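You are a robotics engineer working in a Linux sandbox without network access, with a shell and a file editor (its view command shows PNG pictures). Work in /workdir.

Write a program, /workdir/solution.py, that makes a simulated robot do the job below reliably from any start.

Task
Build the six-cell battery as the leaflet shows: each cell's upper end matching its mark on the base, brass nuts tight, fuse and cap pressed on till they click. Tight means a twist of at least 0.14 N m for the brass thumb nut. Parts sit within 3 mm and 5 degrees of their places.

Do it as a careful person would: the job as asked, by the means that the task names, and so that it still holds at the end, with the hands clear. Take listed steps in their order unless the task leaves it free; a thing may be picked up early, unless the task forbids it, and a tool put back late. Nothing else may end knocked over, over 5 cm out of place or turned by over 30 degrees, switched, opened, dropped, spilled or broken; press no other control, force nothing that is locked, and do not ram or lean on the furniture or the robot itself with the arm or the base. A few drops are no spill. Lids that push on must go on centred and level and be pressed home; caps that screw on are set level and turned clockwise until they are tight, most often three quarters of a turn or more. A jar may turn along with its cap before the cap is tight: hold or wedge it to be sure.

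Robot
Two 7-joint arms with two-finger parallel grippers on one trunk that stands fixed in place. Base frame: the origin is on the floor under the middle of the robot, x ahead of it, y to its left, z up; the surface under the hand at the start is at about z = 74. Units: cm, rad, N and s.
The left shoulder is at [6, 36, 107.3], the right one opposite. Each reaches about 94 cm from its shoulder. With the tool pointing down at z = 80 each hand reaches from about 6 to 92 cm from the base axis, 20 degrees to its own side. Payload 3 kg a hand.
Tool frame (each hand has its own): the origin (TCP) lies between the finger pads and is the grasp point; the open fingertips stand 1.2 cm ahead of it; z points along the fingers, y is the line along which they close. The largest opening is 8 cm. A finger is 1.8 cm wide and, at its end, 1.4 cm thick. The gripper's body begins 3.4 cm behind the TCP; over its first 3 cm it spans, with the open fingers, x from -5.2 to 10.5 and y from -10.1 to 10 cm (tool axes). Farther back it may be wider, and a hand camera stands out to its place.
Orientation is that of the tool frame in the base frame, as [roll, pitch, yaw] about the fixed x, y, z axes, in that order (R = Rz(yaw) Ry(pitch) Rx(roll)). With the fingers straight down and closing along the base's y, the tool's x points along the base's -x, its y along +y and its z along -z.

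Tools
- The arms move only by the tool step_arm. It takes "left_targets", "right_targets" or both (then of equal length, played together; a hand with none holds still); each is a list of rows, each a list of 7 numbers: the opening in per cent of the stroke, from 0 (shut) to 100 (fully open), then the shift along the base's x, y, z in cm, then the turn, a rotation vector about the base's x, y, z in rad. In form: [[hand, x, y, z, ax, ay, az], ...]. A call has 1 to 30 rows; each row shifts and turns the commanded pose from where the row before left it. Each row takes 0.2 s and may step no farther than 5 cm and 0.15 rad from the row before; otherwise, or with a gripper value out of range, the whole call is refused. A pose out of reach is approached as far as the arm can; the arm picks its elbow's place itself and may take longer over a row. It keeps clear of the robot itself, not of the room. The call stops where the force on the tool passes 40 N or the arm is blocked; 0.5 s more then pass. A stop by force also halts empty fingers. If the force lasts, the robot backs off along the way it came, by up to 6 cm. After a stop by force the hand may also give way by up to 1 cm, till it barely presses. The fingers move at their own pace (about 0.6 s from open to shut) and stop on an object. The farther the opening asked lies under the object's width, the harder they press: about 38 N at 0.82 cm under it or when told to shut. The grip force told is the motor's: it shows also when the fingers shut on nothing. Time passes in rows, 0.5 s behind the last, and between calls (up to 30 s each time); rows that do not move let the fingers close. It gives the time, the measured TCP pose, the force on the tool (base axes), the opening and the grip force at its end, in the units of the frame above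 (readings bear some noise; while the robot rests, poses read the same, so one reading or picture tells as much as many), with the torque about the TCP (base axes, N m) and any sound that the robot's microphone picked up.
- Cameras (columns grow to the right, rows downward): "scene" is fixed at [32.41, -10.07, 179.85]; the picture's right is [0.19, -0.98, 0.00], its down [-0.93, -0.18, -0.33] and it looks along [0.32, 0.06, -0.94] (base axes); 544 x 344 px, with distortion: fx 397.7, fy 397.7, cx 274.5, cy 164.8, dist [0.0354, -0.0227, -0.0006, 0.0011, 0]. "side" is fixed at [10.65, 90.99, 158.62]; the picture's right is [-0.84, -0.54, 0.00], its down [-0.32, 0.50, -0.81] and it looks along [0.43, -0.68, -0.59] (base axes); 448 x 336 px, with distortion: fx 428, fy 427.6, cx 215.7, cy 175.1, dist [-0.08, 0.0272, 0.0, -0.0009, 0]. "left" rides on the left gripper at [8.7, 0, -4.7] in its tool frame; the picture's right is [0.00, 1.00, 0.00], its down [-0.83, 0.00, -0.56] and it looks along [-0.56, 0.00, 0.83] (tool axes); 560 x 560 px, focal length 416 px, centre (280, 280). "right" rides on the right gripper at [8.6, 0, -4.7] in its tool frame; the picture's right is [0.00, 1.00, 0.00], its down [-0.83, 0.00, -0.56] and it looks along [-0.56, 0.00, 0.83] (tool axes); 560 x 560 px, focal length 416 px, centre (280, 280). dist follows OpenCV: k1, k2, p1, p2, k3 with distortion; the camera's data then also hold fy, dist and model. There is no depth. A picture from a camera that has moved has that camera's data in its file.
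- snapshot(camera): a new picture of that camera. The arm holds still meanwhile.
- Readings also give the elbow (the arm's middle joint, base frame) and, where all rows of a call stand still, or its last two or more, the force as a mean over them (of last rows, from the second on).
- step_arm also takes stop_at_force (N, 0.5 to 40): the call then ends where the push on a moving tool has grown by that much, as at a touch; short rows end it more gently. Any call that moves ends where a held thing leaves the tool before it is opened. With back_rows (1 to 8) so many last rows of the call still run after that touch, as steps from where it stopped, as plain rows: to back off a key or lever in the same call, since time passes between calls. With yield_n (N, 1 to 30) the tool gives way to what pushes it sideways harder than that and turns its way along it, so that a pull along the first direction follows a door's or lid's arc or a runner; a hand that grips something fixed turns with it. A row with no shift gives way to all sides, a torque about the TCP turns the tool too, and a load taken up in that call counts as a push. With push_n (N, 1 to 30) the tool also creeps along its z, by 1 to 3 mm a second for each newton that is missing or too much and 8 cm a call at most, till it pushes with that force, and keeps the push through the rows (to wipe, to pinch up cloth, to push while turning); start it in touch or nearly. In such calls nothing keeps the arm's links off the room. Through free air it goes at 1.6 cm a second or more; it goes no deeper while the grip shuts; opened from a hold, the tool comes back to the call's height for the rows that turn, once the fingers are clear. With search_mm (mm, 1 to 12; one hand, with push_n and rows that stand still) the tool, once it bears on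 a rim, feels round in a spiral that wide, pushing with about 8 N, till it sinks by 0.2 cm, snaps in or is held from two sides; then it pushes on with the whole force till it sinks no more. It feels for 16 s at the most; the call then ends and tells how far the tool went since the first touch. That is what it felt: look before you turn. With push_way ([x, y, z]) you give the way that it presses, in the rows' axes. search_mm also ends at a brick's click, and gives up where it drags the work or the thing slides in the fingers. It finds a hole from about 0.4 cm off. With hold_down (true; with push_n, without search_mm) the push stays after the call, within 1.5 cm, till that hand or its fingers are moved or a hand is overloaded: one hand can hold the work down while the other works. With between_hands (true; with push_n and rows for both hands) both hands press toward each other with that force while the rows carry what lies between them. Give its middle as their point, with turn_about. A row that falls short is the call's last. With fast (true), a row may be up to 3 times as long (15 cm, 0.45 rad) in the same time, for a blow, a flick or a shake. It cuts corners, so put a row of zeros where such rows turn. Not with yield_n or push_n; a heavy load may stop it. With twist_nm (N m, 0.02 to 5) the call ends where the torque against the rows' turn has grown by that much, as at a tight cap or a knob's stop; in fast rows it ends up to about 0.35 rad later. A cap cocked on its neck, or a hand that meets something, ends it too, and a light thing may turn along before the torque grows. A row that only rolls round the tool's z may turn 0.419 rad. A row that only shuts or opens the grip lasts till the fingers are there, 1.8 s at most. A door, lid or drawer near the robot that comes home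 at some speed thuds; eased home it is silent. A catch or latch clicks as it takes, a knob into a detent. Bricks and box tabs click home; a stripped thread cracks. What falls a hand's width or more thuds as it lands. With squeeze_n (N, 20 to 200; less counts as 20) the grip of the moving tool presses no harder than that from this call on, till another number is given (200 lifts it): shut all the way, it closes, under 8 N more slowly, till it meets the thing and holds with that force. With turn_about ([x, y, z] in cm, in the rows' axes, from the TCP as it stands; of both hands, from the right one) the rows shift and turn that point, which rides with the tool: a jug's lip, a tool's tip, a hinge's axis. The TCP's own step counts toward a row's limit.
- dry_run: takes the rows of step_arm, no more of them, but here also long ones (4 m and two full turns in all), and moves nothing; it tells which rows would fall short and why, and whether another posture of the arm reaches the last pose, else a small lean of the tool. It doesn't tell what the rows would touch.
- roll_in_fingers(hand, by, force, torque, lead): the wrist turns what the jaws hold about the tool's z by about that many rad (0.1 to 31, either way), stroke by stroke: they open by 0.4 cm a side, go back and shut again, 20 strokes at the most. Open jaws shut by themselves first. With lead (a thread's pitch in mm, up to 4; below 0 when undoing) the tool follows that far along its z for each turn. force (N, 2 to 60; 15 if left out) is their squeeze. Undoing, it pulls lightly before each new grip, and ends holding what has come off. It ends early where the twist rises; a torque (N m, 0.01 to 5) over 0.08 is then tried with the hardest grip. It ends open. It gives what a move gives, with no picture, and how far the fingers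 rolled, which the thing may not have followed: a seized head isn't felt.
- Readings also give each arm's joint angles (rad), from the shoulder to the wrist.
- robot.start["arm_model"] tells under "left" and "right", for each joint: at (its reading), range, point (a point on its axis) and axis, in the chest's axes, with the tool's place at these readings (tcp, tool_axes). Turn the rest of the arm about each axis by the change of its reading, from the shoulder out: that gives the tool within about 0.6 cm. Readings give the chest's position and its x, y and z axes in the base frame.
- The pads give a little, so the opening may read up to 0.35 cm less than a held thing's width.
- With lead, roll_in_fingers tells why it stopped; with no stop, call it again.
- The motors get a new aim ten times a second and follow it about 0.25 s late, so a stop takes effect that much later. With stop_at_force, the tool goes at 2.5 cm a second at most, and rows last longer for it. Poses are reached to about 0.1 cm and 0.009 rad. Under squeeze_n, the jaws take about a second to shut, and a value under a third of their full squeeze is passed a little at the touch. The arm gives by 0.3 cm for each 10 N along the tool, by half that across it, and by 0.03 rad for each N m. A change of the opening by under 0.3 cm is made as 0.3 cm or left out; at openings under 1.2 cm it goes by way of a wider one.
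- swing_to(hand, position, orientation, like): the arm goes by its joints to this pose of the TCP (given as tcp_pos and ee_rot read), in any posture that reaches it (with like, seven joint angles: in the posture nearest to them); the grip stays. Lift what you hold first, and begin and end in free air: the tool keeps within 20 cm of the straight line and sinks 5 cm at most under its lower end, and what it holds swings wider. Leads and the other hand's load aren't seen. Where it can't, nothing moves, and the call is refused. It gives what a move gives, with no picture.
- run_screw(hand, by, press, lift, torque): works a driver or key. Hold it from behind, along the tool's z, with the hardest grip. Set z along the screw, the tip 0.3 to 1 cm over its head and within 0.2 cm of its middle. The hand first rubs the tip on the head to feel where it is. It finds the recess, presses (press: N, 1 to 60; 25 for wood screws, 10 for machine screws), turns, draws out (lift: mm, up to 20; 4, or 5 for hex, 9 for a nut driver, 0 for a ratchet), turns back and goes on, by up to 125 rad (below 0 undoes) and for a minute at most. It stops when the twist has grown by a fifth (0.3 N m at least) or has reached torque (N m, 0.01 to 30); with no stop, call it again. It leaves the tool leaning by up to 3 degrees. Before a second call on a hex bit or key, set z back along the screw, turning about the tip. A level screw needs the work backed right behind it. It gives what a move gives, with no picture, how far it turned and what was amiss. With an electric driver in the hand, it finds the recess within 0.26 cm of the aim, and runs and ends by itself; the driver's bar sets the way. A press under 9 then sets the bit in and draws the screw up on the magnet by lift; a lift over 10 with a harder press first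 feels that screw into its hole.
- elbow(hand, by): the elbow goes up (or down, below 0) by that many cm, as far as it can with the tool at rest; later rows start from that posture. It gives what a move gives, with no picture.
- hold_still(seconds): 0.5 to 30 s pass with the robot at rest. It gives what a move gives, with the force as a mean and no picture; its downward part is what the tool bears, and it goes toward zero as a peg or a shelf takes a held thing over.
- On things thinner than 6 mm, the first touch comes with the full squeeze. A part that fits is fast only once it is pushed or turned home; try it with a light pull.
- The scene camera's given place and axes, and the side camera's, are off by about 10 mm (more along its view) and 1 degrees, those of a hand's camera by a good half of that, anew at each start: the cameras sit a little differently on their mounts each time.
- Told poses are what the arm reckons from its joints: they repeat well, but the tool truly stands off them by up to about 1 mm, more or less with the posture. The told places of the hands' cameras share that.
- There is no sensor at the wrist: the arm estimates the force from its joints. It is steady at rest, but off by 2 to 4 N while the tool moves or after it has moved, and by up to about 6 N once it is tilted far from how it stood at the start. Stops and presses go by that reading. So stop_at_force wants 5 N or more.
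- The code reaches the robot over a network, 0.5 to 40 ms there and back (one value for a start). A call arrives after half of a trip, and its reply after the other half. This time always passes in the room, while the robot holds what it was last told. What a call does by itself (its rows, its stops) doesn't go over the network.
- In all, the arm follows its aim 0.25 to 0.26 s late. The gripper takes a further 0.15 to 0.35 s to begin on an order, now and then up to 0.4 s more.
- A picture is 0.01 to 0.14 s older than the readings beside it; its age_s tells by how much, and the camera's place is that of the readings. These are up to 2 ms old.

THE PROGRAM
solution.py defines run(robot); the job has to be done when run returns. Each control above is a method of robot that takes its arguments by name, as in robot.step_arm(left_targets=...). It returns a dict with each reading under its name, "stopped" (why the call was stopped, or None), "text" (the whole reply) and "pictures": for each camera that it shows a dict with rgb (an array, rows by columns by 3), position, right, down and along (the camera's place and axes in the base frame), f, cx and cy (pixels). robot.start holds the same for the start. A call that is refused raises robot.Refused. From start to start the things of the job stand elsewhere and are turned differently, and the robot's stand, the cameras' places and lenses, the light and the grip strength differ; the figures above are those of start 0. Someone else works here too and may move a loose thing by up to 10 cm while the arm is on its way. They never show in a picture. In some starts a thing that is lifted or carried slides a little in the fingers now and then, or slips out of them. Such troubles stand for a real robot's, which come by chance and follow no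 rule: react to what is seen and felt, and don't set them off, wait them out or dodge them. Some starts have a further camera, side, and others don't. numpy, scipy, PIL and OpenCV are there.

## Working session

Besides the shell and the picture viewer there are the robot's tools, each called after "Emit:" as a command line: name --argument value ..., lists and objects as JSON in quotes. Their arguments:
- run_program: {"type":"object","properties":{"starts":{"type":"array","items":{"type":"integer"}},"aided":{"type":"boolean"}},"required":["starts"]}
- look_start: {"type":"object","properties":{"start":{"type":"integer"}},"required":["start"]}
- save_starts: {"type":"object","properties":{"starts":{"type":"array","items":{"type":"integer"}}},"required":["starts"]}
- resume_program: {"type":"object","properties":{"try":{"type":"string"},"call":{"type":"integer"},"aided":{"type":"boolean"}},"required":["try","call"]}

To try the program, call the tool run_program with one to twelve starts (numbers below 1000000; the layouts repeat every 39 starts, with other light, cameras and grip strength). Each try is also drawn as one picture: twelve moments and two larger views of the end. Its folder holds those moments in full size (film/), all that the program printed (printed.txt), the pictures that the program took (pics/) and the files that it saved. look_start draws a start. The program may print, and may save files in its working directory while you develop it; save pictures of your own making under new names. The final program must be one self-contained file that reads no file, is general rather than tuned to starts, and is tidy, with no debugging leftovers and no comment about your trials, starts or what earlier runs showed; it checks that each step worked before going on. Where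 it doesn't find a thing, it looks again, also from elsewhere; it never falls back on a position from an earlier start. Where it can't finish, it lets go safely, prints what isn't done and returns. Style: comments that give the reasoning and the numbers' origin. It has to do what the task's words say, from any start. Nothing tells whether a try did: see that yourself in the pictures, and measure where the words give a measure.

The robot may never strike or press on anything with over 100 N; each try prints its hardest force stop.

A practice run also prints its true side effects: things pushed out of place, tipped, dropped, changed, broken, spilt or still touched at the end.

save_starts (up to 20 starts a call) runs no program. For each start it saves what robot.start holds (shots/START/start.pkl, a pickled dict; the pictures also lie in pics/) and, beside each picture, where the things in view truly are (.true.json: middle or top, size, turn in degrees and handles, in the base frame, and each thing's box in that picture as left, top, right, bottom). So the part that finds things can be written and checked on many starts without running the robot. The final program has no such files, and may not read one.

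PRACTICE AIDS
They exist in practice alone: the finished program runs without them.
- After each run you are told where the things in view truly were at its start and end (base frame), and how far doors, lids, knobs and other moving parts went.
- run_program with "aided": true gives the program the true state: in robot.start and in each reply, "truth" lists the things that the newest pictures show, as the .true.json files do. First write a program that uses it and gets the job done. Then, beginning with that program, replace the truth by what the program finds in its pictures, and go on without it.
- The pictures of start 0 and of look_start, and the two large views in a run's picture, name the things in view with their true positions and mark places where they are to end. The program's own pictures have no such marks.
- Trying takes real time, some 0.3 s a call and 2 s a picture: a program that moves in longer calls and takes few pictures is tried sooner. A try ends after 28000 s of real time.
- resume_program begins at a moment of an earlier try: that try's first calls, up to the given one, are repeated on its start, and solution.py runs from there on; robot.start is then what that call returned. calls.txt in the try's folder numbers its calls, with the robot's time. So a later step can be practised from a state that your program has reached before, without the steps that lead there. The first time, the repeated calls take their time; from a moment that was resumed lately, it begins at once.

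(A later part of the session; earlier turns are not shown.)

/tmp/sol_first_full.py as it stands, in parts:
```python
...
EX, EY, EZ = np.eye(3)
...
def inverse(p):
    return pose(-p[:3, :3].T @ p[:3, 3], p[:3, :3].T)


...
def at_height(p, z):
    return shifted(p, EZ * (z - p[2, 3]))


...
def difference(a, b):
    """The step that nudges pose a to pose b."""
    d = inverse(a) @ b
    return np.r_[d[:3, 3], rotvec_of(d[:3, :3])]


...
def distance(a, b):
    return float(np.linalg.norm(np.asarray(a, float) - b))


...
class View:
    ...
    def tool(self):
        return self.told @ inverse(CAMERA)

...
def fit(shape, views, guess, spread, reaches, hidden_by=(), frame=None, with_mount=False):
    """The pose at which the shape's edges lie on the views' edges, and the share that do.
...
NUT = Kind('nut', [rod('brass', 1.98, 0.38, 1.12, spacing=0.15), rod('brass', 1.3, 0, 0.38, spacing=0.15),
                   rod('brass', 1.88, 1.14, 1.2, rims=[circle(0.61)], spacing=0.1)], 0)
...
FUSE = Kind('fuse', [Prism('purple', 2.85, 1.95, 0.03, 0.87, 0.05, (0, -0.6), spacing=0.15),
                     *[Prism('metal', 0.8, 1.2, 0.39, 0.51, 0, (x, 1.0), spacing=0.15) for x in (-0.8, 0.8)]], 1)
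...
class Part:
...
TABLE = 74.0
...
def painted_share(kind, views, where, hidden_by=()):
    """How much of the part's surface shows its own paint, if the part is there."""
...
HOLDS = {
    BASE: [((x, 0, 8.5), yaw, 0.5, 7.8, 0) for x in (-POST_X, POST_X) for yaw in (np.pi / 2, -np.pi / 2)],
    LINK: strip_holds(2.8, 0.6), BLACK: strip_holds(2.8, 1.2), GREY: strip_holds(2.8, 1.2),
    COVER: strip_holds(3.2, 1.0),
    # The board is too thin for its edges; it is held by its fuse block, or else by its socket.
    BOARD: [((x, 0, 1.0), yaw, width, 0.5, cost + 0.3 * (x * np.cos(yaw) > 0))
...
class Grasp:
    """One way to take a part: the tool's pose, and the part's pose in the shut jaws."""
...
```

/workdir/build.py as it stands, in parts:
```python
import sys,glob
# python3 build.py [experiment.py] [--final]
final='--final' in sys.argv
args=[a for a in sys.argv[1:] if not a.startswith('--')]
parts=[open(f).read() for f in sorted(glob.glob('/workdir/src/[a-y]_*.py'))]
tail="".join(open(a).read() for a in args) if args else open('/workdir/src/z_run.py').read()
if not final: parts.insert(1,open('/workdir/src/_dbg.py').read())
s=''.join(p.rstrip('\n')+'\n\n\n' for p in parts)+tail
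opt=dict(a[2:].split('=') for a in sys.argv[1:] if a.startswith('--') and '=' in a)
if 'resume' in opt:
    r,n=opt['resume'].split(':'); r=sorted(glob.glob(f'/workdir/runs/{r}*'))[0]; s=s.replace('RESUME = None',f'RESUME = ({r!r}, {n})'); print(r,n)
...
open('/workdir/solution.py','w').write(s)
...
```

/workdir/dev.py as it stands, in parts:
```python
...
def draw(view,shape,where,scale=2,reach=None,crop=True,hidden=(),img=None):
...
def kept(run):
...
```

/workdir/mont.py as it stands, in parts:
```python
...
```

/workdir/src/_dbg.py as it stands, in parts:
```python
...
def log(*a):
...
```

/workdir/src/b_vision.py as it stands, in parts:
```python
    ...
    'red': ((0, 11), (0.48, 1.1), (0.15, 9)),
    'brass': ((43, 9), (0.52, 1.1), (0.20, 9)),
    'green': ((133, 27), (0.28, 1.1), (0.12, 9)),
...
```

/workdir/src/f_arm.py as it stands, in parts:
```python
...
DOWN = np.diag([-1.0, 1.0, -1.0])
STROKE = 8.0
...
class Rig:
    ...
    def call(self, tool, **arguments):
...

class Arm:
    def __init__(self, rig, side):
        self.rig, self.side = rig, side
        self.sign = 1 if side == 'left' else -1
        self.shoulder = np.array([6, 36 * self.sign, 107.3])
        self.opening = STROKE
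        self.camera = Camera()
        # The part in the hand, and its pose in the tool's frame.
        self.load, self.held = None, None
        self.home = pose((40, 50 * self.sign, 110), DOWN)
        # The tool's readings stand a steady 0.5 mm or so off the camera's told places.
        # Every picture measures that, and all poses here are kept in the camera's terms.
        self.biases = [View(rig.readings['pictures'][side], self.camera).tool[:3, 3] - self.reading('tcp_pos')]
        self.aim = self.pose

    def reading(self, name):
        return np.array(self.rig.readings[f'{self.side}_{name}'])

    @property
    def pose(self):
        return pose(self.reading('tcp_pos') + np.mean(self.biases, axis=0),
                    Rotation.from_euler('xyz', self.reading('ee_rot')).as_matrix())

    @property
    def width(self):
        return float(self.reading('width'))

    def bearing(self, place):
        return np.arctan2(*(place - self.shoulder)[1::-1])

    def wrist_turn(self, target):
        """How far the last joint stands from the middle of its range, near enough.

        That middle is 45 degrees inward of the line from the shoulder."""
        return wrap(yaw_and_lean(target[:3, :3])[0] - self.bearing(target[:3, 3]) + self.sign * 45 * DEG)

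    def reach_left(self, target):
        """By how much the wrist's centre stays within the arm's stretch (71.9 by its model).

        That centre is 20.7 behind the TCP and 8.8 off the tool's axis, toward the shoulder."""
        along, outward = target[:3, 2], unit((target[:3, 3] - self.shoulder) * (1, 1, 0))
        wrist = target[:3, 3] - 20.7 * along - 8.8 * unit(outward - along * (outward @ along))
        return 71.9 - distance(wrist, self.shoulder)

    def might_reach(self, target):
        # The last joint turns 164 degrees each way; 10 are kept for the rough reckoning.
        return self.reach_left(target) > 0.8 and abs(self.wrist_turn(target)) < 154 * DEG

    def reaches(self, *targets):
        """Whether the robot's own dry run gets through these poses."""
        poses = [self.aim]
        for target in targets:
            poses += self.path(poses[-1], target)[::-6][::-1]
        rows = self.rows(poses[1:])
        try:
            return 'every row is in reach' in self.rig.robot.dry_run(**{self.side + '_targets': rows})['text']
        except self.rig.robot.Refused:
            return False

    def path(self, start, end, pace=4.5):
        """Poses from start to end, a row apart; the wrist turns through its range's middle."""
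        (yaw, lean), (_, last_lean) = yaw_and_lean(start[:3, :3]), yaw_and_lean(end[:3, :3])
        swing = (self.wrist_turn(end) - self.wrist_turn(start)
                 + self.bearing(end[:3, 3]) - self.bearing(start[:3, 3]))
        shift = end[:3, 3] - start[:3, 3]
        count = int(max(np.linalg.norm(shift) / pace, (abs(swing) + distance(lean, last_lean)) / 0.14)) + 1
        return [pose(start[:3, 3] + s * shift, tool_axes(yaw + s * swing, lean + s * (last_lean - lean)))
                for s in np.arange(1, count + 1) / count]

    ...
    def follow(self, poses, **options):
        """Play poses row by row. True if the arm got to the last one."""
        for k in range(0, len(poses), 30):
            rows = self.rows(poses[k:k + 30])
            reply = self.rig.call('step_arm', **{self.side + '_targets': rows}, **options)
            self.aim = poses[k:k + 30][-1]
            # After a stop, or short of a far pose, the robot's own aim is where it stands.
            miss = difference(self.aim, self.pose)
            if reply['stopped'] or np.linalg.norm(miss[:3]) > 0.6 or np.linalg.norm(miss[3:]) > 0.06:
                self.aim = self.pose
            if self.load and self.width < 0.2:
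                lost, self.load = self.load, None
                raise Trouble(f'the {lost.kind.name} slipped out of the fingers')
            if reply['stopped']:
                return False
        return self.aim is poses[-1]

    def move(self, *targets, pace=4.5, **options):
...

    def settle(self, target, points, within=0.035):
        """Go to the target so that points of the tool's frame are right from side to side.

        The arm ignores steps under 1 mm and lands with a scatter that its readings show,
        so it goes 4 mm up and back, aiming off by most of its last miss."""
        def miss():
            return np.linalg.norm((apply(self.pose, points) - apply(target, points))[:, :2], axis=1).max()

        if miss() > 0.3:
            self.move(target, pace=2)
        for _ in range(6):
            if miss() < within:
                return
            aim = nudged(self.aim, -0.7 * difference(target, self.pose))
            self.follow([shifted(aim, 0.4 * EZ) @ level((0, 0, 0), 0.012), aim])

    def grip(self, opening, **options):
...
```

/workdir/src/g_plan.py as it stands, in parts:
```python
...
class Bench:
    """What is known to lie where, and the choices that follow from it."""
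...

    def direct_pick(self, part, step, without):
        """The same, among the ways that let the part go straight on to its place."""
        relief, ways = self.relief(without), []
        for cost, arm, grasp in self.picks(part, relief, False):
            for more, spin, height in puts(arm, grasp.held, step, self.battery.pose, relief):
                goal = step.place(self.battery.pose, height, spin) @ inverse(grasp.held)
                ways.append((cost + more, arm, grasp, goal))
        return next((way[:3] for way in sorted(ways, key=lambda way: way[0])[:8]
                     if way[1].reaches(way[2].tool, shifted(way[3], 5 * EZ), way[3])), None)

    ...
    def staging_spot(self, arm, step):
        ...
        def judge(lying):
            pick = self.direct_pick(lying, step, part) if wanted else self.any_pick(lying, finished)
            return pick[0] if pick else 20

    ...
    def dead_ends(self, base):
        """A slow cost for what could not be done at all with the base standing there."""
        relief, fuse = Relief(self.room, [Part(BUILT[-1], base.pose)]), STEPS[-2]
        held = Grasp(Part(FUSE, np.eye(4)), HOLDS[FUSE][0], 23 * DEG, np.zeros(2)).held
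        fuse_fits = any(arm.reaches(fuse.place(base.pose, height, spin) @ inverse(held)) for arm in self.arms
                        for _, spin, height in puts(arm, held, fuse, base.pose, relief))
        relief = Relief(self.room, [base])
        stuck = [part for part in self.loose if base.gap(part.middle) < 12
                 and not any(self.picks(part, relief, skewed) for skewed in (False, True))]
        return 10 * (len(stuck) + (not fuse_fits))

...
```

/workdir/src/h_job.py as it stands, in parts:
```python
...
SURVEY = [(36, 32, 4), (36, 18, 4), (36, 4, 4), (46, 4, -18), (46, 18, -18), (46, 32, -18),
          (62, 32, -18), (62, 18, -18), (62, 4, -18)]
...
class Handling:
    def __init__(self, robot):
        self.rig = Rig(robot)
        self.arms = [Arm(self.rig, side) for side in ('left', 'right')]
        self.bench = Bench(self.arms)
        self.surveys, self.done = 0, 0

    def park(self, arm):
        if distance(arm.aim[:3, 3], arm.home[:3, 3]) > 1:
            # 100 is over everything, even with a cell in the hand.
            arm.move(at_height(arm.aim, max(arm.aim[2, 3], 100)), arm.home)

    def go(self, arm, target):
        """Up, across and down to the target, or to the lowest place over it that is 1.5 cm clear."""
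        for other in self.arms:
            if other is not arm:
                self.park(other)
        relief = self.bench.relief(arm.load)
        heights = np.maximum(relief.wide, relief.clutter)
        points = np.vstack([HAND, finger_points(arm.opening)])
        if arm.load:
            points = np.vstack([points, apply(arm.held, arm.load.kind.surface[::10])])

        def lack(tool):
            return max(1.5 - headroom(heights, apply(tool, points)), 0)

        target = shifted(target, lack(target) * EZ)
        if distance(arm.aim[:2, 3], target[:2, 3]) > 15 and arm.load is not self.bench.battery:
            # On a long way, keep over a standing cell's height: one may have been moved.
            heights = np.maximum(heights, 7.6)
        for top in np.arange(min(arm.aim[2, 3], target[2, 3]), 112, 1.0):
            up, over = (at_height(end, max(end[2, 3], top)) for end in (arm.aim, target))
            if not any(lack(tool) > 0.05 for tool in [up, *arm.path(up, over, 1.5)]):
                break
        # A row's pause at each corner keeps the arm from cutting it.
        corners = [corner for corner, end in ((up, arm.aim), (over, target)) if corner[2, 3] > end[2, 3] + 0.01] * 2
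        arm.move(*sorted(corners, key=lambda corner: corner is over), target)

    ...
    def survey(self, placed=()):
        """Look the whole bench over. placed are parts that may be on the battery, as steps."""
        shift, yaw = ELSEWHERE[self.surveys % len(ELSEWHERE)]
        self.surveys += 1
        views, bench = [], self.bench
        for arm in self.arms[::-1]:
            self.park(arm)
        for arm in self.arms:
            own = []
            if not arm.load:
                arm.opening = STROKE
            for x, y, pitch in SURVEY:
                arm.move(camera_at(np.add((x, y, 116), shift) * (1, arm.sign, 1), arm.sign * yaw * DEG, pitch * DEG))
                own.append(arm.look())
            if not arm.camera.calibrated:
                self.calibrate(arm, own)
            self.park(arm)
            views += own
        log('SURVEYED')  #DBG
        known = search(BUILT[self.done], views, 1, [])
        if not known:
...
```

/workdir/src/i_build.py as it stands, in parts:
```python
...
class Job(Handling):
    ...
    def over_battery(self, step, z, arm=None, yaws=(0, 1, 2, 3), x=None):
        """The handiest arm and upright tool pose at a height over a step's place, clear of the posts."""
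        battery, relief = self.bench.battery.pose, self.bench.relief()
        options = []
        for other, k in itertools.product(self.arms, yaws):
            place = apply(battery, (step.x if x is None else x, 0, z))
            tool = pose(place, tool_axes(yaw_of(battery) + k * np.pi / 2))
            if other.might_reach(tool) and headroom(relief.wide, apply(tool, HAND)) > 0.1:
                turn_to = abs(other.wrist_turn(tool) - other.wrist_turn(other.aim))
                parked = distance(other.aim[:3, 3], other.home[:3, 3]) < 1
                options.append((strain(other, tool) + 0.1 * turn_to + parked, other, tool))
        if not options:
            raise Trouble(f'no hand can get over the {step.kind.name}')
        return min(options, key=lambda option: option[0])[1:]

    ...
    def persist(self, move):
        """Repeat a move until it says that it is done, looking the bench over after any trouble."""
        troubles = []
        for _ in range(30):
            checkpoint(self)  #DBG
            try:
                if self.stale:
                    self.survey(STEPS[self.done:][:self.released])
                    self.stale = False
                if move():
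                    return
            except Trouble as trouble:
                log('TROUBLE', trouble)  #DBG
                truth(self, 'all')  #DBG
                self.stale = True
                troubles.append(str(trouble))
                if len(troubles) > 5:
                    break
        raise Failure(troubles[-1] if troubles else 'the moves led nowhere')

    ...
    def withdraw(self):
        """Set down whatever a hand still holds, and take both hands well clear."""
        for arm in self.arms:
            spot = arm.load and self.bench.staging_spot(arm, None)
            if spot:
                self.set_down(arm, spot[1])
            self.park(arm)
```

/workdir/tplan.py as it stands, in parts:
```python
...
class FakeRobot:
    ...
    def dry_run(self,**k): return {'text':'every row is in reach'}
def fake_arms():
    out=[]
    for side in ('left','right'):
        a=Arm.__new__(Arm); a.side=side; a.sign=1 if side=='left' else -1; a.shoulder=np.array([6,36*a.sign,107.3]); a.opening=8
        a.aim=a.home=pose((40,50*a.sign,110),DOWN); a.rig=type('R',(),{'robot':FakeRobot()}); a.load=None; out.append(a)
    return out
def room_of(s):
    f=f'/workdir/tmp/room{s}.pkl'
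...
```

Emit:
resume_program --try "023_start36" --call 669 --aided true

```text
start 36: the program ran to its end; ended at 590 s after 8 calls; force stops 0; side effects: none; picture: runs/028_start36/film.png
truly, at the start (base frame, cm): battery base middle [62.4, -1.3, 79.4], turned -95.0 degrees; link strip middle [57.1, 22.3, 75.7], turned -90.0 degrees; black cell holder middle [69.1, 22.4, 76.0], turned -90.0 degrees; grey cell holder middle [39.3, -0.4, 74.6], turned 153.0 degrees; contact board middle [75.1, 22.4, 76.4], turned -90.0 degrees; battery cover middle [63.1, 22.4, 75.9], turned -90.0 degrees; lithium cell middle [46.2, -10.5, 77.5], turned 89.0 degrees; lithium cell middle [68.6, -20.6, 78.1], turned -93.0 degrees; lithium cell middle [79.9, -24.5, 77.5], turned -46.0 degrees; lithium cell middle [74.1, -15.7, 78.1], turned -93.0 degrees; lithium cell middle [73.9, -2.3, 77.5], turned -17.0 degrees; lithium cell middle [68.4, -25.8, 78.1], turned -93.0 degrees; brass thumb nut middle [53.7, -4.9, 74.6], turned 130.0 degrees; brass thumb nut middle [51.0, 0.9, 74.6], turned -24.0 degrees; purple fuse middle [78.8, -5.7, 74.4], turned 29.0 degrees; red socket cap middle [71.4, -7.3, 74.8], turned 94.0 degrees
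truly, at the end (base frame, cm): battery base middle [57.9, 3.8, 79.4], turned -35.0 degrees; link strip middle [57.9, 3.9, 75.3], turned -35.0 degrees; black cell holder middle [57.9, 3.9, 76.2], turned -35.0 degrees; grey cell holder middle [58.0, 3.8, 82.2], turned 145.0 degrees; contact board middle [58.0, 3.8, 83.8], turned -35.0 degrees; battery cover middle [58.0, 3.8, 83.5], turned -35.0 degrees; lithium cell middle [53.0, 7.3, 79.1], turned 143.0 degrees; lithium cell middle [55.0, 5.9, 79.1], turned -8.0 degrees; lithium cell middle [57.0, 4.6, 79.1], turned 39.0 degrees; lithium cell middle [58.9, 3.2, 79.1], turned -9.0 degrees; lithium cell middle [60.9, 1.8, 79.1], turned 83.0 degrees; lithium cell middle [62.9, 0.4, 79.1], turned -9.0 degrees; brass thumb nut middle [53.7, -4.9, 74.6], turned 130.0 degrees; brass thumb nut middle [51.0, 0.9, 74.6], turned -24.0 degrees; purple fuse middle [78.8, -5.7, 74.4], turned 29.0 degrees; red socket cap middle [71.4, -7.3, 74.8], turned 94.0 degrees
```

```bash
cd /workdir; ./lg | cut -c1-320 | head -30
```

```text
   1.1 FOUND base[58.   3.9 74.6]t0s0.00 nut[53.7 -4.8 74.9]t0s0.00 nut[51.1  1.  74.9]t1s0.00 cap[71.4 -7.2 75. ]t1s0.00 fuse[79.  -6.1 74.7]t1s0.00
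   1.1 left [ 2.744 -0.831 -1.923  1.913 -0.902  1.086  0.592] [ 32.3   38.71 126.49]
   1.1 right [-0.541 -0.59   0.133  2.557  0.084  1.169 -0.464] [ -2.72 -29.52 138.09]
   2.1     'left': 15} t=585.6 L[39.99, 49.91, 110.04] F[0.8, -0.4, 0.5] w7.99 J[0.9, -1.2, -0.9, 2.5, -0.9, 1.6, 0.4] | 
   2.4     elbow {'hand': 'left', 'by': 10} t=586.9 L[39.95, 49.95, 110.04] F[0.8, -1.0, 1.1] w7.99 J[0.5, -0.8, -0.7, 2.5, -0.5, 1.3, 0.1] | 
   2.4 [ -7.89  50.2  133.28]
   2.8     elbow {'hand': 'left', 'by': 10} t=588.4 L[39.96, 49.96, 110.03] F[0.1, -0.2, 1.3] w7.99 J[-0.1, -0.6, -0.2, 2.6, -0.2, 1.2, -0.2] | 
   2.8 [ -5.58  36.91 137.82]
   3.0     elbow {'hand': 'left', 'by': 10} t=589.2 L[39.96, 49.97, 110.03] F[0.1, -0.1, 1.2] w7.99 J[-0.1, -0.6, -0.3, 2.6, -0.2, 1.2, -0.2] | 
   3.0 [ -5.58  36.91 137.82]
   3.4     swing_to {'hand': 'left', 'position': [40, 50, 110], 'orientation': [3.141592653589793, 0, 3.141592653589793], 'like': [-0.2, -0.2, -0.2, 2.2, 0, 1.0, -0.4]} t=590.4 L[39.98, 49.95, 109.95] F[1.0, 0.1, 1.5] w7.99 J[-0.4, -0.6, -0.0, 2.6, -0.0, 1.2, -0.4] | 
   3.4 [ -3.92  32.02 138.09] 0.3393087387084961
```

```bash
cd /workdir && python3 - <<'E'
s=open('src/f_arm.py').read()
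old=s[s.index("    def reaches(self"):s.index("    def path(self")]
new='''    @property
    def parked(self):
        return distance(self.aim[:3, 3], self.home[:3, 3]) < 1

    def way_home(self):
        # 100 is over everything, even with a cell in the hand.
        return [] if self.parked else [at_height(self.aim, max(self.aim[2, 3], 100)), self.home]

    def reaches(self, *targets):
        """Whether the robot's own dry run gets through these poses, once the other arm is parked."""
        def long_rows(arm, ends):
            return [tool for leg in zip([arm.aim, *ends], ends) for tool in arm.path(*leg)[::-6][::-1]]

        first, then = long_rows(self.other, self.other.way_home()), long_rows(self, targets)
        rows = {self.side + '_targets': self.rows([self.aim] * len(first) + then)}
        if first:
            rows[self.other.side + '_targets'] = self.other.rows(first + first[-1:] * len(then))
        try:
            return 'every row is in reach' in self.rig.robot.dry_run(**rows)['text']
        except self.rig.robot.Refused:
            return False

'''
s=s.replace(old,new)
s=s.replace('''        self.home = pose((40, 50 * self.sign, 110), DOWN)
''','''        self.home, self.other = pose((40, 50 * self.sign, 110), DOWN), None
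''')
s=s.replace('''    def settle(self,''','''    @property
    def elbow_turn(self):
        """The upper arm's turn about itself: 0 with the elbow on top."""
        return abs(self.reading('joint angles')[2])

    def park(self):
        self.move(*self.way_home())
        if self.elbow_turn > 0.5:
            # These joint angles hold the tool at home with the elbow on top.
            self.rig.call('swing_to', hand=self.side, position=self.reading('tcp_pos').tolist(),
                          orientation=self.reading('ee_rot').tolist(), like=[-0.4, -0.6, 0, 2.6, 0, 1.2, -0.4])
            self.aim = self.pose

    def straighten(self):
        """Left to itself the elbow wanders from move to move, till joints meet their ends."""
        if 0.6 < self.elbow_turn < 1.5:
            self.rig.call('elbow', hand=self.side, by=30)
        if self.elbow_turn > 1.0:
            self.park()

    def settle(self,''')
s=s.replace("        return self.aim is poses[-1]","        return not poses or self.aim is poses[-1]")
open('src/f_arm.py','w').write(s)
s=open('src/h_job.py').read()
old=s[s.index("    def park(self"):s.index("    def go(self")]
s=s.replace(old,'')
s=s.replace('''        for other in self.arms:
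            if other is not arm:
                self.park(other)
''','''        arm.other.park()
''')
s=s.replace("self.park(arm)","arm.park()")
s=s.replace('''        self.bench = Bench(self.arms)
''','''        self.arms[1].other, self.arms[0].other = self.arms
        self.bench = Bench(self.arms)
''')
open('src/h_job.py','w').write(s)
s=open('src/i_build.py').read()
s=s.replace("self.park(arm)","arm.park()")
s=s.replace('''                parked = distance(other.aim[:3, 3], other.home[:3, 3]) < 1
''','').replace("+ parked, other","+ other.parked, other")
s=s.replace('''                if move():
                    return''','''                for arm in self.arms:
                    arm.straighten()
                if move():
                    return''')
open('src/i_build.py','w').write(s)
s=open('src/g_plan.py').read()
s=s.replace("def direct_pick(self, part, step, without):","def direct_pick(self, part, step, without, tries=8):").replace("key=lambda way: way[0])[:8]","key=lambda way: way[0])[:tries]")
s=s.replace("self.direct_pick(lying, step, part) if wanted","self.direct_pick(lying, step, part, 2) if wanted")
open('src/g_plan.py','w').write(s)
s=open('tplan.py').read()
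s=s.replace("    return out\n","    out[1].other,out[0].other=out\n    return out\n",1)
open('tplan.py','w').write(s)
E
python3 build.py --resume=023:669 --limit=700
```

```text
/workdir/runs/023_start36 669
1994 lines
```

Emit:
resume_program --try "023_start36" --call 669 --aided true

```text
start 36: the program ran to its end; ended at 661 s after 69 calls; force stops 0; side effects: none; picture: runs/029_start36/film.png
truly, at the start (base frame, cm): battery base middle [62.4, -1.3, 79.4], turned -95.0 degrees; link strip middle [57.1, 22.3, 75.7], turned -90.0 degrees; black cell holder middle [69.1, 22.4, 76.0], turned -90.0 degrees; grey cell holder middle [39.3, -0.4, 74.6], turned 153.0 degrees; contact board middle [75.1, 22.4, 76.4], turned -90.0 degrees; battery cover middle [63.1, 22.4, 75.9], turned -90.0 degrees; lithium cell middle [46.2, -10.5, 77.5], turned 89.0 degrees; lithium cell middle [68.6, -20.6, 78.1], turned -93.0 degrees; lithium cell middle [79.9, -24.5, 77.5], turned -46.0 degrees; lithium cell middle [74.1, -15.7, 78.1], turned -93.0 degrees; lithium cell middle [73.9, -2.3, 77.5], turned -17.0 degrees; lithium cell middle [68.4, -25.8, 78.1], turned -93.0 degrees; brass thumb nut middle [53.7, -4.9, 74.6], turned 130.0 degrees; brass thumb nut middle [51.0, 0.9, 74.6], turned -24.0 degrees; purple fuse middle [78.8, -5.7, 74.4], turned 29.0 degrees; red socket cap middle [71.4, -7.3, 74.8], turned 94.0 degrees
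truly, at the end (base frame, cm): battery base middle [57.9, 3.8, 79.4], turned -35.0 degrees; link strip middle [57.9, 3.9, 75.3], turned -35.0 degrees; black cell holder middle [57.9, 3.9, 76.2], turned -35.0 degrees; contact board middle [58.0, 3.8, 83.8], turned -35.0 degrees; battery cover middle [58.0, 3.8, 83.5], turned -35.0 degrees; brass thumb nut middle [51.9, -10.4, 74.6], turned 130.0 degrees; brass thumb nut middle [51.0, 0.9, 74.6], turned -24.0 degrees; purple fuse middle [78.8, -5.7, 74.4], turned 29.0 degrees; red socket cap middle [71.4, -7.3, 74.8], turned 94.0 degrees; blue case middle [49.5, 53.5, 75.5], turned -90.0 degrees; blue thumb nut middle [59.9, -56.5, 79.9], turned -90.0 degrees; drone canopy middle [63.0, -56.5, 78.3], turned -90.0 degrees; blue thumb nut middle [66.1, -56.5, 79.9], turned -90.0 degrees; new board middle [58.6, -38.9, 75.2], turned -86.0 degrees; spares pad middle [58.0, -39.0, 74.4], turned -86.0 degrees; ducted frame middle [62.9, -56.5, 77.0], turned -90.0 degrees
Stopped because it found no way there; nothing moved. Not done: nut, nut, fuse, cap, tightening the nuts.
```

```bash
cd /workdir; cat > ls_ <<'E'
#!/bin/bash
/workdir/lg $1 | grep -vE "^ *[0-9.]+     ('|picture)" | cut -c1-${2:-190}
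E
chmod +x ls_; ./ls_ | head -150
```

```text
   1.0 FOUND base[58.   3.9 74.6]t0s0.00 nut[53.7 -4.8 74.9]t0s0.00 nut[51.1  1.  74.9]t1s0.00 cap[71.4 -7.2 75. ]t1s0.00 fuse[79.  -6.1 74.7]t1s0.00
   1.0 STATE 672 11
   2.8     swing_to {'hand': 'left', 'position': [40.0, 49.93, 110.05], 'orientation': [3.14, -0.003, 3.138], 'like': [-0.4, -0.6, 0, 2.6, 0, 1.2, -0.4]} t=588.6 L[39.99, 49.96, 110.05] F[0.
   3.0 PICK 0.43 right nut
   5.4 INSPECT nut 0.74 [53.679 -4.754 74.168] 1 [0.003 0.04  0.052 0.004 0.022 0.   ]
   5.4 STATE 679 11
   5.7 PICK 0.46 right nut
   6.6 TAKE right nut 0.63 cost 0.0 lean 1 True [-0.04   0.037 -0.001  0.    -0.    -0.   ]
   7.6 GRIP 1.91 1.95
   9.1 HELD nut 0.19 28 [-0.033 -0.11  -0.523 -0.585  0.16  -0.001]
   9.1 TROUBLE the nut could not be made out in the fingers
   9.6 TRUTH base[57.9, 3.8, 79.4]y-35t0 link strip[57.9, 3.9, 75.3]y-35t0 black cell holder[57.9, 3.9, 76.2]y-35t0 grey cell holder[58.0, 3.8, 82.2]y145t0 contact board[58.0, 3.8, 83.8]y-35
   9.6 STATE 688 11
  39.6 HELD nut 0.47 27 [-0.045 -0.009  0.045  0.005  0.001 -0.   ]
  40.5 DOWN nut [ 51.972 -10.169  74.   ] 0
  43.7     swing_to {'hand': 'right', 'position': [40.01, -50.0, 110.01], 'orientation': [3.14, 0.002, -3.136], 'like': [-0.4, -0.6, 0, 2.6, 0, 1.2, -0.4]} t=660.7 R[40.03, -49.98, 110.03] F
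  44.1 TRUTH base[57.9, 3.8, 79.4]y-35t0 link strip[57.9, 3.9, 75.3]y-35t0 black cell holder[57.9, 3.9, 76.2]y-35t0 contact board[58.0, 3.8, 83.8]y-35t0 cover[58.0, 3.8, 83.5]y-35t0 nut[51.9
```

```bash
cd /workdir && ./lg | cut -c1-220 | sed -n '14,75p'; python3 - <<'E'
import sys; sys.path.insert(0,'/workdir')
from dev import *
V=kept('029')
print(len(V))
cv2.imwrite('/tmp/a.png',np.hstack([v.rgb[:,:,::-1] for v in V[2:4]]))
E
```

```text
   6.3     'right': 1, 'stop_at_force': 8} t=596.1 R[53.77, -4.89, 78.63] F[-0.2, 1.2, -0.3] w3.17 J[0.1, 0.6, 0.4, 2.1, -0.5, 0.6, -0.4] | 
   6.6     picture 2 right
   6.6 TAKE right nut 0.63 cost 0.0 lean 1 True [-0.04   0.037 -0.001  0.    -0.    -0.   ]
   7.1     'right': 4, 'stop_at_force': 7} t=597.9 R[53.7, -4.85, 75.63] F[1.1, 1.8, 1.6] w3.17 J[0.1, 0.7, 0.4, 2.1, -0.5, 0.5, -0.4] | 
   7.6     'right': 1, 'squeeze_n': 200} t=599.2 R[53.71, -4.85, 75.62] F[1.5, 0.1, 1.2] w1.91 J[0.1, 0.7, 0.4, 2.1, -0.5, 0.5, -0.4] | 
   7.6 GRIP 1.91 1.95
   8.2     'right': 3} t=600.4 R[53.65, -4.85, 79.11] F[2.5, 1.6, 0.6] w1.91 J[0.1, 0.6, 0.5, 2.1, -0.5, 0.6, -0.4] | 
   8.6     picture 3 right
   9.1 HELD nut 0.19 28 [-0.033 -0.11  -0.523 -0.585  0.16  -0.001]
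   9.1 TROUBLE the nut could not be made out in the fingers
   9.6 TRUTH base[57.9, 3.8, 79.4]y-35t0 link strip[57.9, 3.9, 75.3]y-35t0 black cell holder[57.9, 3.9, 76.2]y-35t0 grey cell holder[58.0, 3.8, 82.2]y145t0 contact board[58.0, 3.8, 83.8]y-35t0 cover[58.0, 3.8, 83.5]y-35t
   9.6 STATE 688 11
  11.6     'right': 16} t=605.4 R[40.15, -50.2, 110.04] F[-0.3, 0.7, 0.1] w1.91 J[-0.6, -0.6, 0.2, 2.6, 0.1, 1.2, -0.5] | 
  12.4     'left': 5} t=607.0 L[42.56, 29.23, 105.86] F[0.6, 0.9, 0.9] w7.99 J[-0.3, -0.6, 0.4, 2.7, 0.3, 1.0, 0.2] | 
  12.8     picture 4 left
  13.4     'left': 4} t=608.4 L[42.56, 15.19, 105.85] F[1.6, 0.4, 2.5] w7.99 J[-0.2, -0.5, 0.7, 2.5, 0.3, 1.0, 0.5] | 
  13.8     picture 5 left
  14.4     'left': 4} t=609.8 L[42.55, 1.22, 105.87] F[0.7, 1.2, 1.3] w7.99 J[-0.2, -0.2, 1.0, 2.3, 0.2, 1.0, 0.9] | 
  14.8     picture 6 left
  15.5     'left': 3} t=611.7 L[50.48, 0.66, 102.83] F[1.4, -0.3, 1.4] w7.99 J[-0.3, 0.3, 0.9, 1.9, -0.0, 1.2, 1.0] | 
  15.9     picture 7 left
  16.5     'left': 4} t=613.1 L[50.39, 14.62, 102.85] F[0.8, -1.0, 2.1] w7.99 J[-0.5, 0.0, 0.9, 2.1, 0.2, 1.3, 0.6] | 
  16.8     picture 8 left
  17.8     'left': 4} t=615.2 L[50.48, 28.56, 102.84] F[1.3, -1.2, 2.0] w7.99 J[-0.6, -0.1, 0.7, 2.2, 0.2, 1.3, 0.3] | 
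  18.2     picture 9 left
  18.8     'left': 4} t=616.5 L[66.46, 28.56, 102.85] F[1.1, 0.3, 1.0] w7.99 J[-0.5, 0.5, 0.7, 1.6, -0.2, 1.5, 0.5] | 
  19.2     picture 10 left
  20.2     'left': 4} t=618.6 L[66.46, 14.66, 102.78] F[-0.4, -0.6, 1.9] w7.99 J[-0.3, 0.6, 0.8, 1.4, -0.2, 1.5, 0.7] | 
  20.7     picture 11 left
  21.3     'left': 4} t=620.2 L[66.44, 0.67, 102.81] F[0.4, 0.1, 0.1] w7.99 J[0.1, 0.8, 0.7, 1.1, -0.3, 1.6, 0.9] | 
  21.8     picture 12 left
  23.5     'left': 14} t=623.7 L[39.94, 49.94, 109.96] F[0.4, -1.3, 1.2] w7.99 J[-0.7, -0.6, 0.3, 2.6, 0.2, 1.2, -0.6] | 
  24.3     'right': 5} t=625.2 R[42.68, -29.56, 105.83] F[1.2, -0.4, -0.6] w1.91 J[-0.4, -0.7, 0.6, 2.7, 0.4, 1.0, 0.1] | 
  24.8     picture 13 right
  25.4     'right': 4} t=626.6 R[42.76, -15.44, 105.86] F[1.7, 0.0, -1.0] w1.91 J[-0.4, -0.6, 0.8, 2.5, 0.4, 1.0, 0.4] | 
  25.8     picture 14 right
  26.8     'right': 4} t=628.7 R[42.66, -1.55, 105.89] F[0.9, 0.7, -1.2] w1.91 J[-0.5, -0.4, 1.2, 2.3, 0.4, 1.0, 0.7] | 
  27.2     picture 15 right
  28.0     'right': 3} t=630.1 R[50.49, -0.91, 102.84] F[0.0, 0.1, -0.1] w1.91 J[-0.4, 0.5, 1.2, 1.9, -0.2, 1.3, 1.1] | 
  28.4     picture 16 right
  29.4     'right': 4} t=632.2 R[50.55, -14.89, 102.85] F[2.2, 0.5, 0.8] w1.91 J[-1.0, 0.2, 1.5, 2.1, 0.0, 1.2, 0.7] | 
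  29.8     picture 17 right
  30.4     'right': 4} t=633.6 R[50.58, -28.91, 102.92] F[1.4, 1.9, 2.6] w1.91 J[-1.6, 0.4, 1.8, 2.2, -0.2, 1.3, 0.6] | 
  30.9     picture 18 right
  31.7     'right': 4} t=635.7 R[66.58, -28.92, 102.87] F[2.3, -0.4, 0.5] w1.91 J[-0.7, 0.7, 1.1, 1.6, -0.4, 1.5, 0.7] | 
  32.0     picture 19 right
  32.9     'right': 4} t=637.8 R[66.58, -15.04, 102.86] F[0.7, -0.1, 1.7] w1.91 J[-0.5, 0.8, 1.0, 1.4, -0.4, 1.5, 0.9] | 
  33.3     picture 20 right
  33.9     'right': 4} t=639.3 R[66.54, -1.02, 102.78] F[1.6, 0.1, 0.5] w1.91 J[-0.1, 0.9, 1.0, 1.1, -0.5, 1.6, 1.0] | 
  34.2     picture 21 right
  35.7     'right': 14} t=642.8 R[40.02, -50.28, 110.05] F[0.5, 1.3, -1.3] w1.91 J[-2.3, 1.1, 2.2, 2.5, -0.8, 1.5, 0.3] | 
  38.7     'right': 14} t=647.0 R[52.03, -10.32, 76.97] F[0.5, 0.7, 1.4] w1.91 J[-0.6, 1.0, 1.1, 2.2, -1.3, 0.9, -0.0] | 
  39.1     picture 22 right
  39.6 HELD nut 0.47 27 [-0.045 -0.009  0.045  0.005  0.001 -0.   ]
  40.5     'right': 3, 'stop_at_force': 6} t=649.1 R[52.01, -10.36, 75.55] F[-0.1, 1.4, 1.0] w1.91 J[-0.6, 1.0, 1.0, 2.1, -1.3, 0.9, 0.0] | stopped in row 3 (right hand): the force on the tool changed by as much as was a
  40.5 DOWN nut [ 51.972 -10.169  74.   ] 0
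  41.1     'right': 1} t=651.2 R[52.03, -10.25, 75.55] F[-0.4, 0.5, -0.2] w3.2 J[-0.6, 1.0, 1.0, 2.1, -1.3, 0.9, 0.0] | 
  41.4     'right': 3} t=652.3 R[52.06, -10.27, 78.56] F[1.1, 1.7, -0.4] w3.2 J[-0.6, 1.0, 1.1, 2.2, -1.3, 0.9, -0.0] | 
  42.4     'right': 15} t=655.8 R[40.01, -50.0, 110.01] F[1.0, -0.1, -0.9] w3.2 J[-2.3, 1.1, 2.2, 2.5, -0.8, 1.6, 0.3] | 
  43.7     swing_to {'hand': 'right', 'position': [40.01, -50.0, 110.01], 'orientation': [3.14, 0.002, -3.136], 'like': [-0.4, -0.6, 0, 2.6, 0, 1.2, -0.4]} t=660.7 R[40.03, -49.98, 110.03] F[0.7, -1.2, 0.6] w3.2 J[-0.4, 
  44.1 TRUTH base[57.9, 3.8, 79.4]y-35t0 link strip[57.9, 3.9, 75.3]y-35t0 black cell holder[57.9, 3.9, 76.2]y-35t0 contact board[58.0, 3.8, 83.8]y-35t0 cover[58.0, 3.8, 83.5]y-35t0 nut[51.9, -10.4, 74.6]y130t0 nut[51.0,
23
```

View /tmp/a.png

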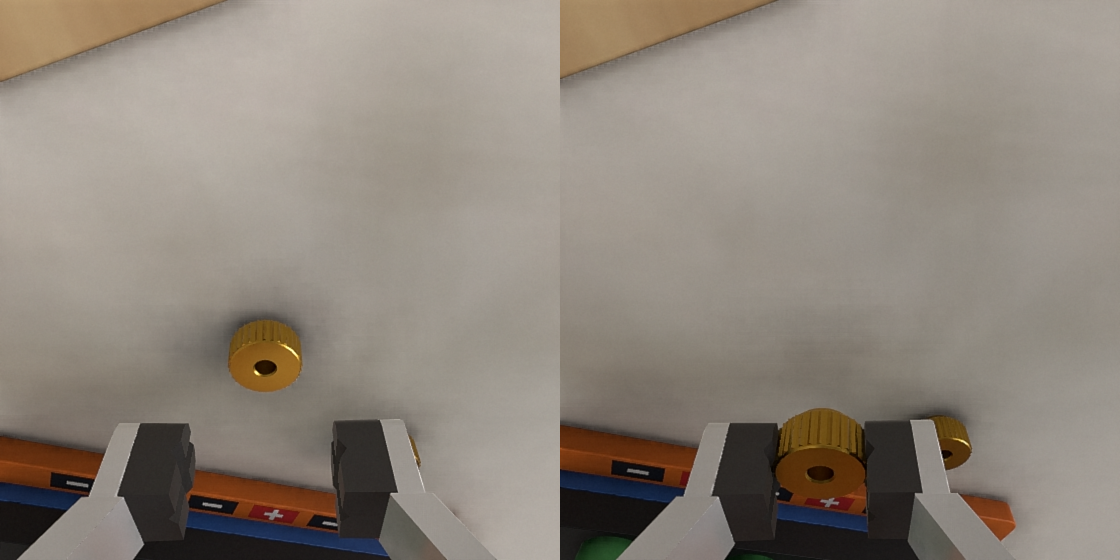

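```bash
cd /workdir && cat > /tmp/t3.py <<'E'
import sys; sys.path.insert(0,'/workdir')
from dev import *
V=kept('029'); v=V[3]
g=Grasp(Part(NUT,np.eye(4)),HOLDS[NUT][0],0,np.zeros(2))
pads=v.tool@pose((0,0,0.6))
ims=[]
for reaches in ((0.3,0.15,0.07,0.04),(0.15,0.07,0.04)):
    w,sh=fit(NUT.shape,[v],v.tool@g.held,[0.3,0.1,0.3,0.01,0.1,0.01],reaches,frame=pads)
    print(sh,painted_share(NUT,[v],w),difference(g.held,inverse(v.tool)@w))
    ims.append(cv2.resize(draw(v,NUT.shape,w,scale=4),(480,480)))
ims.append(cv2.resize(draw(v,NUT.shape,v.tool@g.held,scale=4),(480,480)))
c=v.rgb/v.camera.white; h=cv2.cvtColor(c.astype(np.float32),cv2.COLOR_RGB2HSV)
print(v.camera.white,h[460,240],h[485,260],h[430,260],h[470,460],h[470,60]); h=cv2.cvtColor((V[2].rgb/v.camera.white).astype(np.float32),cv2.COLOR_RGB2HSV); print(h[380,265],h[335,265])
cv2.imwrite('/tmp/a.png',np.hstack(ims))
E
python3 /tmp/t3.py
```

```text
0.0 0.0 [ 0.  0. -0.  0.  0.  0.]
0.0 0.0 [ 0.  0. -0.  0.  0.  0.]
[167. 160. 153.] [31.713  0.888  0.527] [30.108  0.867  0.539] [39.56   0.739  0.677] [346.705   0.006   0.886] [225.845   0.37    0.105]
[36.576  0.754  0.85 ] [39.578  0.725  0.689]
```

View /tmp/a.png

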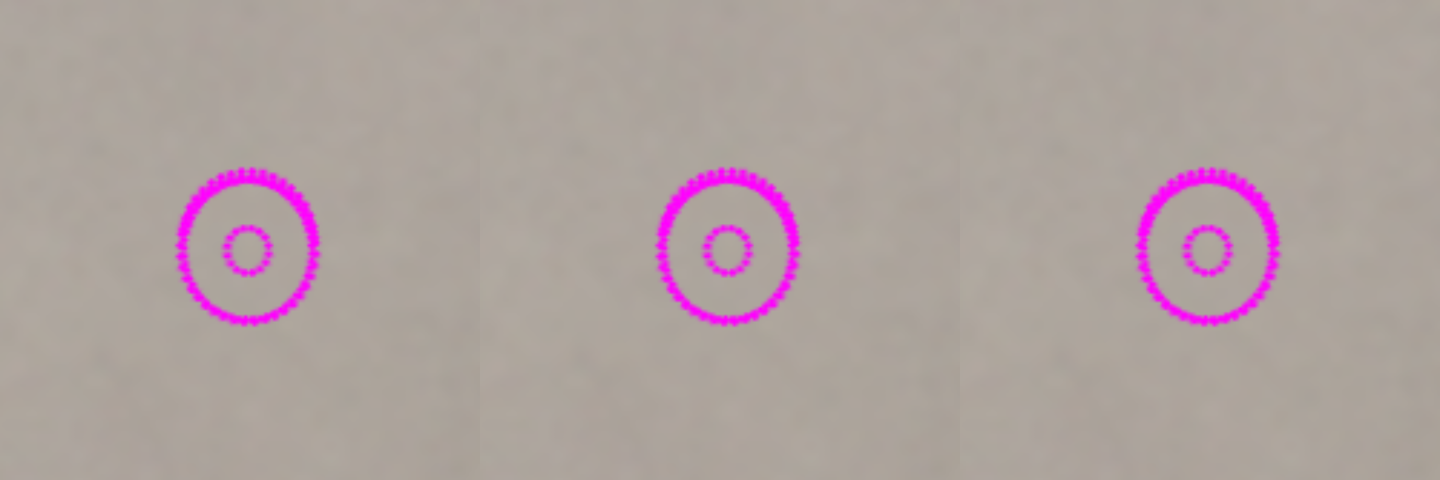

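```bash
cd /workdir && python3 - <<'E'
s=open('src/b_vision.py').read()
s=s.replace("'brass': ((43, 9),","'brass': ((41, 12),")
open('src/b_vision.py','w').write(s)
s=open('src/g_plan.py').read()
s=s.replace("Grasp(Part(FUSE, np.eye(4)),","Grasp(Part(FUSE, pose(TABLE * EZ)),")
open('src/g_plan.py','w').write(s)
s=open('src/f_arm.py').read()
old=s[s.index("    @property\n    def elbow_turn"):s.index("    def settle(self,")]
new='''    def swing(self, target):
        """Go to a pose high in the air, and arrive with the elbow on top.

        Row by row the elbow wanders, and near the shoulder that winds the first joints to their ends."""
        like = [-self.sign * self.bearing(target[:3, 3]), 0, 0, 2.2, 0, 1.1, self.sign * self.wrist_turn(target) - 0.79]
        try:
            self.rig.call('swing_to', hand=self.side, position=target[:3, 3].tolist(), like=list(map(float, like)),
                          orientation=Rotation.from_matrix(target[:3, :3]).as_euler('xyz').tolist())
            self.aim = self.pose
        except self.rig.robot.Refused:
            log('SWING REFUSED')  #DBG
            self.move(target)

    def park(self):
        if not self.parked:
            self.move(self.way_home()[0])
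            self.swing(self.home)

    def straighten(self):
        """Bring the elbow back on top; the third joint tells how far it has wandered."""
        if abs(self.reading('joint angles')[2]) > 0.8:
            self.rig.call('elbow', hand=self.side, by=30)
        if abs(self.reading('joint angles')[2]) > 1.2:
            self.move(at_height(self.aim, max(self.aim[2, 3], 100)))
            self.swing(self.home)

'''
s=s.replace(old,new)
open('src/f_arm.py','w').write(s)
s=open('src/h_job.py').read()
s=s.replace("""            if not arm.load:
                arm.opening = STROKE
            for x, y, pitch in SURVEY:
                arm.move(camera_at""","""            if not arm.load and arm.opening < STROKE:
                arm.grip(STROKE)
            for x, y, pitch in SURVEY:
                arm.swing(camera_at""")
open('src/h_job.py','w').write(s)
E
sed -i 's/Part(NUT,np.eye(4))/Part(NUT,pose(TABLE*EZ))/' /tmp/t3.py; python3 /tmp/t3.py;  python3 build.py --resume=023:669 --limit=700
```

```text
0.7214285714285714 0.7840490537709084 [ 0.044  0.048 -0.013  0.001 -0.008 -0.   ]
0.7142857142857143 0.7827915970398032 [ 0.045  0.048 -0.014  0.001 -0.008 -0.   ]
[167. 160. 153.] [31.713  0.888  0.527] [30.108  0.867  0.539] [39.56   0.739  0.677] [346.705   0.006   0.886] [225.845   0.37    0.105]
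[36.576  0.754  0.85 ] [39.578  0.725  0.689]
/workdir/runs/023_start36 669
2000 lines
```

View /tmp/a.png

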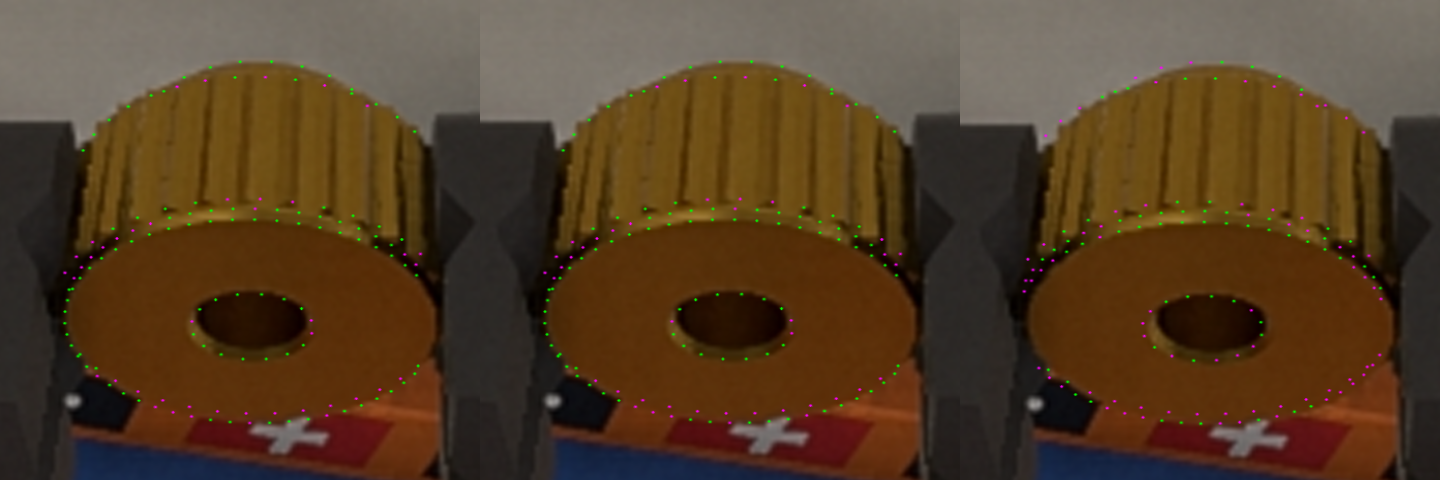

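Emit:
resume_program --try "023_start36" --call 669 --aided true

```text
start 36: the program crashed; ended at 1159 s after 425 calls; force stops 0; side effects: none; picture: runs/030_start36/film.png
truly, at the start (base frame, cm): battery base middle [62.4, -1.3, 79.4], turned -95.0 degrees; link strip middle [57.1, 22.3, 75.7], turned -90.0 degrees; black cell holder middle [69.1, 22.4, 76.0], turned -90.0 degrees; grey cell holder middle [39.3, -0.4, 74.6], turned 153.0 degrees; contact board middle [75.1, 22.4, 76.4], turned -90.0 degrees; battery cover middle [63.1, 22.4, 75.9], turned -90.0 degrees; lithium cell middle [46.2, -10.5, 77.5], turned 89.0 degrees; lithium cell middle [68.6, -20.6, 78.1], turned -93.0 degrees; lithium cell middle [79.9, -24.5, 77.5], turned -46.0 degrees; lithium cell middle [74.1, -15.7, 78.1], turned -93.0 degrees; lithium cell middle [73.9, -2.3, 77.5], turned -17.0 degrees; lithium cell middle [68.4, -25.8, 78.1], turned -93.0 degrees; brass thumb nut middle [53.7, -4.9, 74.6], turned 130.0 degrees; brass thumb nut middle [51.0, 0.9, 74.6], turned -24.0 degrees; purple fuse middle [78.8, -5.7, 74.4], turned 29.0 degrees; red socket cap middle [71.4, -7.3, 74.8], turned 94.0 degrees
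truly, at the end (base frame, cm): battery base middle [58.1, 3.1, 79.4], turned -31.0 degrees; link strip middle [58.0, 3.2, 75.3], turned -31.0 degrees; black cell holder middle [58.1, 3.1, 76.2], turned -31.0 degrees; contact board middle [58.1, 3.1, 84.1], turned -31.0 degrees; battery cover middle [58.1, 3.1, 83.8], turned -30.0 degrees; brass thumb nut middle [65.1, -1.1, 84.6], turned -167.0 degrees; brass thumb nut middle [51.9, 7.5, 85.3], turned 60.0 degrees; purple fuse middle [78.8, -5.7, 74.4], turned 29.0 degrees; red socket cap middle [71.4, -7.3, 74.8], turned 94.0 degrees; smoke stopper middle [73.5, 48.3, 76.3], turned -86.0 degrees; green towel middle [77.5, 65.2, 75.8], its own corners [[68.1, 66.7, 74.1], [70.0, 58.9, 74.1], [87.1, 67.0, 74.1], [75.7, 79.3, 74.4]], 31% lying open; spare battery middle [65.0, 47.9, 76.9], turned -78.0 degrees; action camera middle [73.5, 41.3, 76.1], turned -94.0 degrees; propeller tool middle [65.0, 40.7, 76.5], turned -102.0 degrees; blue case middle [49.5, 53.5, 75.5], turned -90.0 degrees; strip board middle [63.1, 22.4, 74.7], turned -90.0 degrees
Traceback (most recent call last):
  File "solution.py", line 1960, in persist
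    if move():
       ~~~~^^
  File "solution.py", line 1944, in advance
    self.fetch(step, parts)
    ~~~~~~~~~~^^^^^^^^^^^^^
  File "solution.py", line 1892, in fetch
    self.inspect(arm, grasp)
    ~~~~~~~~~~~~^^^^^^^^^^^^
  File "solution.py", line 1570, in inspect
    raise Trouble(f'the {part.kind.name} is no longer where it was')
<run_path>.Trouble: the nut is no longer where it was

During handling of the above exception, another exception occurred:

Traceback (most recent call last):
  File "solution.py", line 1994, in run
    job.build()
    ~~~~~~~~~^^
  File "solution.py", line 1978, in build
    self.persist(self.advance)
    ~~~~~~~~~~~~^^^^^^^^^^^^^^
  File "solution.py", line 1964, in persist
    truth(self, 'all')  #DBG
    ~~~~~^^^^^^^^^^^^^
  File "solution.py", line 109, in truth
    log('TRUTH', ' '.join(f"{t['name'].replace('battery ','').replace('lithium ','').replace('brass thumb ','')}{t['centre']}y{t['yaw']:.0f}t{t['tilt']}" for t in r['truth'] if word == 'all' or word.split()[-1] in t['name'] or 'base' in t['name']))
                 ~~~~~~~~^^^^^^^^^^^^^^^^^^^^^^^^^^^^^^^^^^^^^^^^^^^^^^^^^^^^^^^^^^^^^^^^^^^^^^^^^^^^^^^^^^^^^^^^^^^^^^^^^^^^^^^^^^^^^^^^^^^^^^^^^^^^^^^^^^^^^^^^^^^^^^^^^^^^^^^^^^^^^^^^^^^^^^^^^^^^^^^^^^^^^^^^^^^^^^^^^^^^^^^^^^^^^^^^^^^^^^^^^^^^^^
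  File "solution.py", line 109, in <genexpr>
    log('TRUTH', ' '.join(f"{t['name'].replace('battery ','').replace('lithium ','').replace('brass thumb ','')}{t['centre']}y{t['yaw']:.0f}t{t['tilt']}" for t in r['truth'] if word == 'all' or word.split()[-1] in t['name'] or 'base' in t['name']))
                                                                                                                               ~^^^^^^^
KeyError: 'yaw'
```

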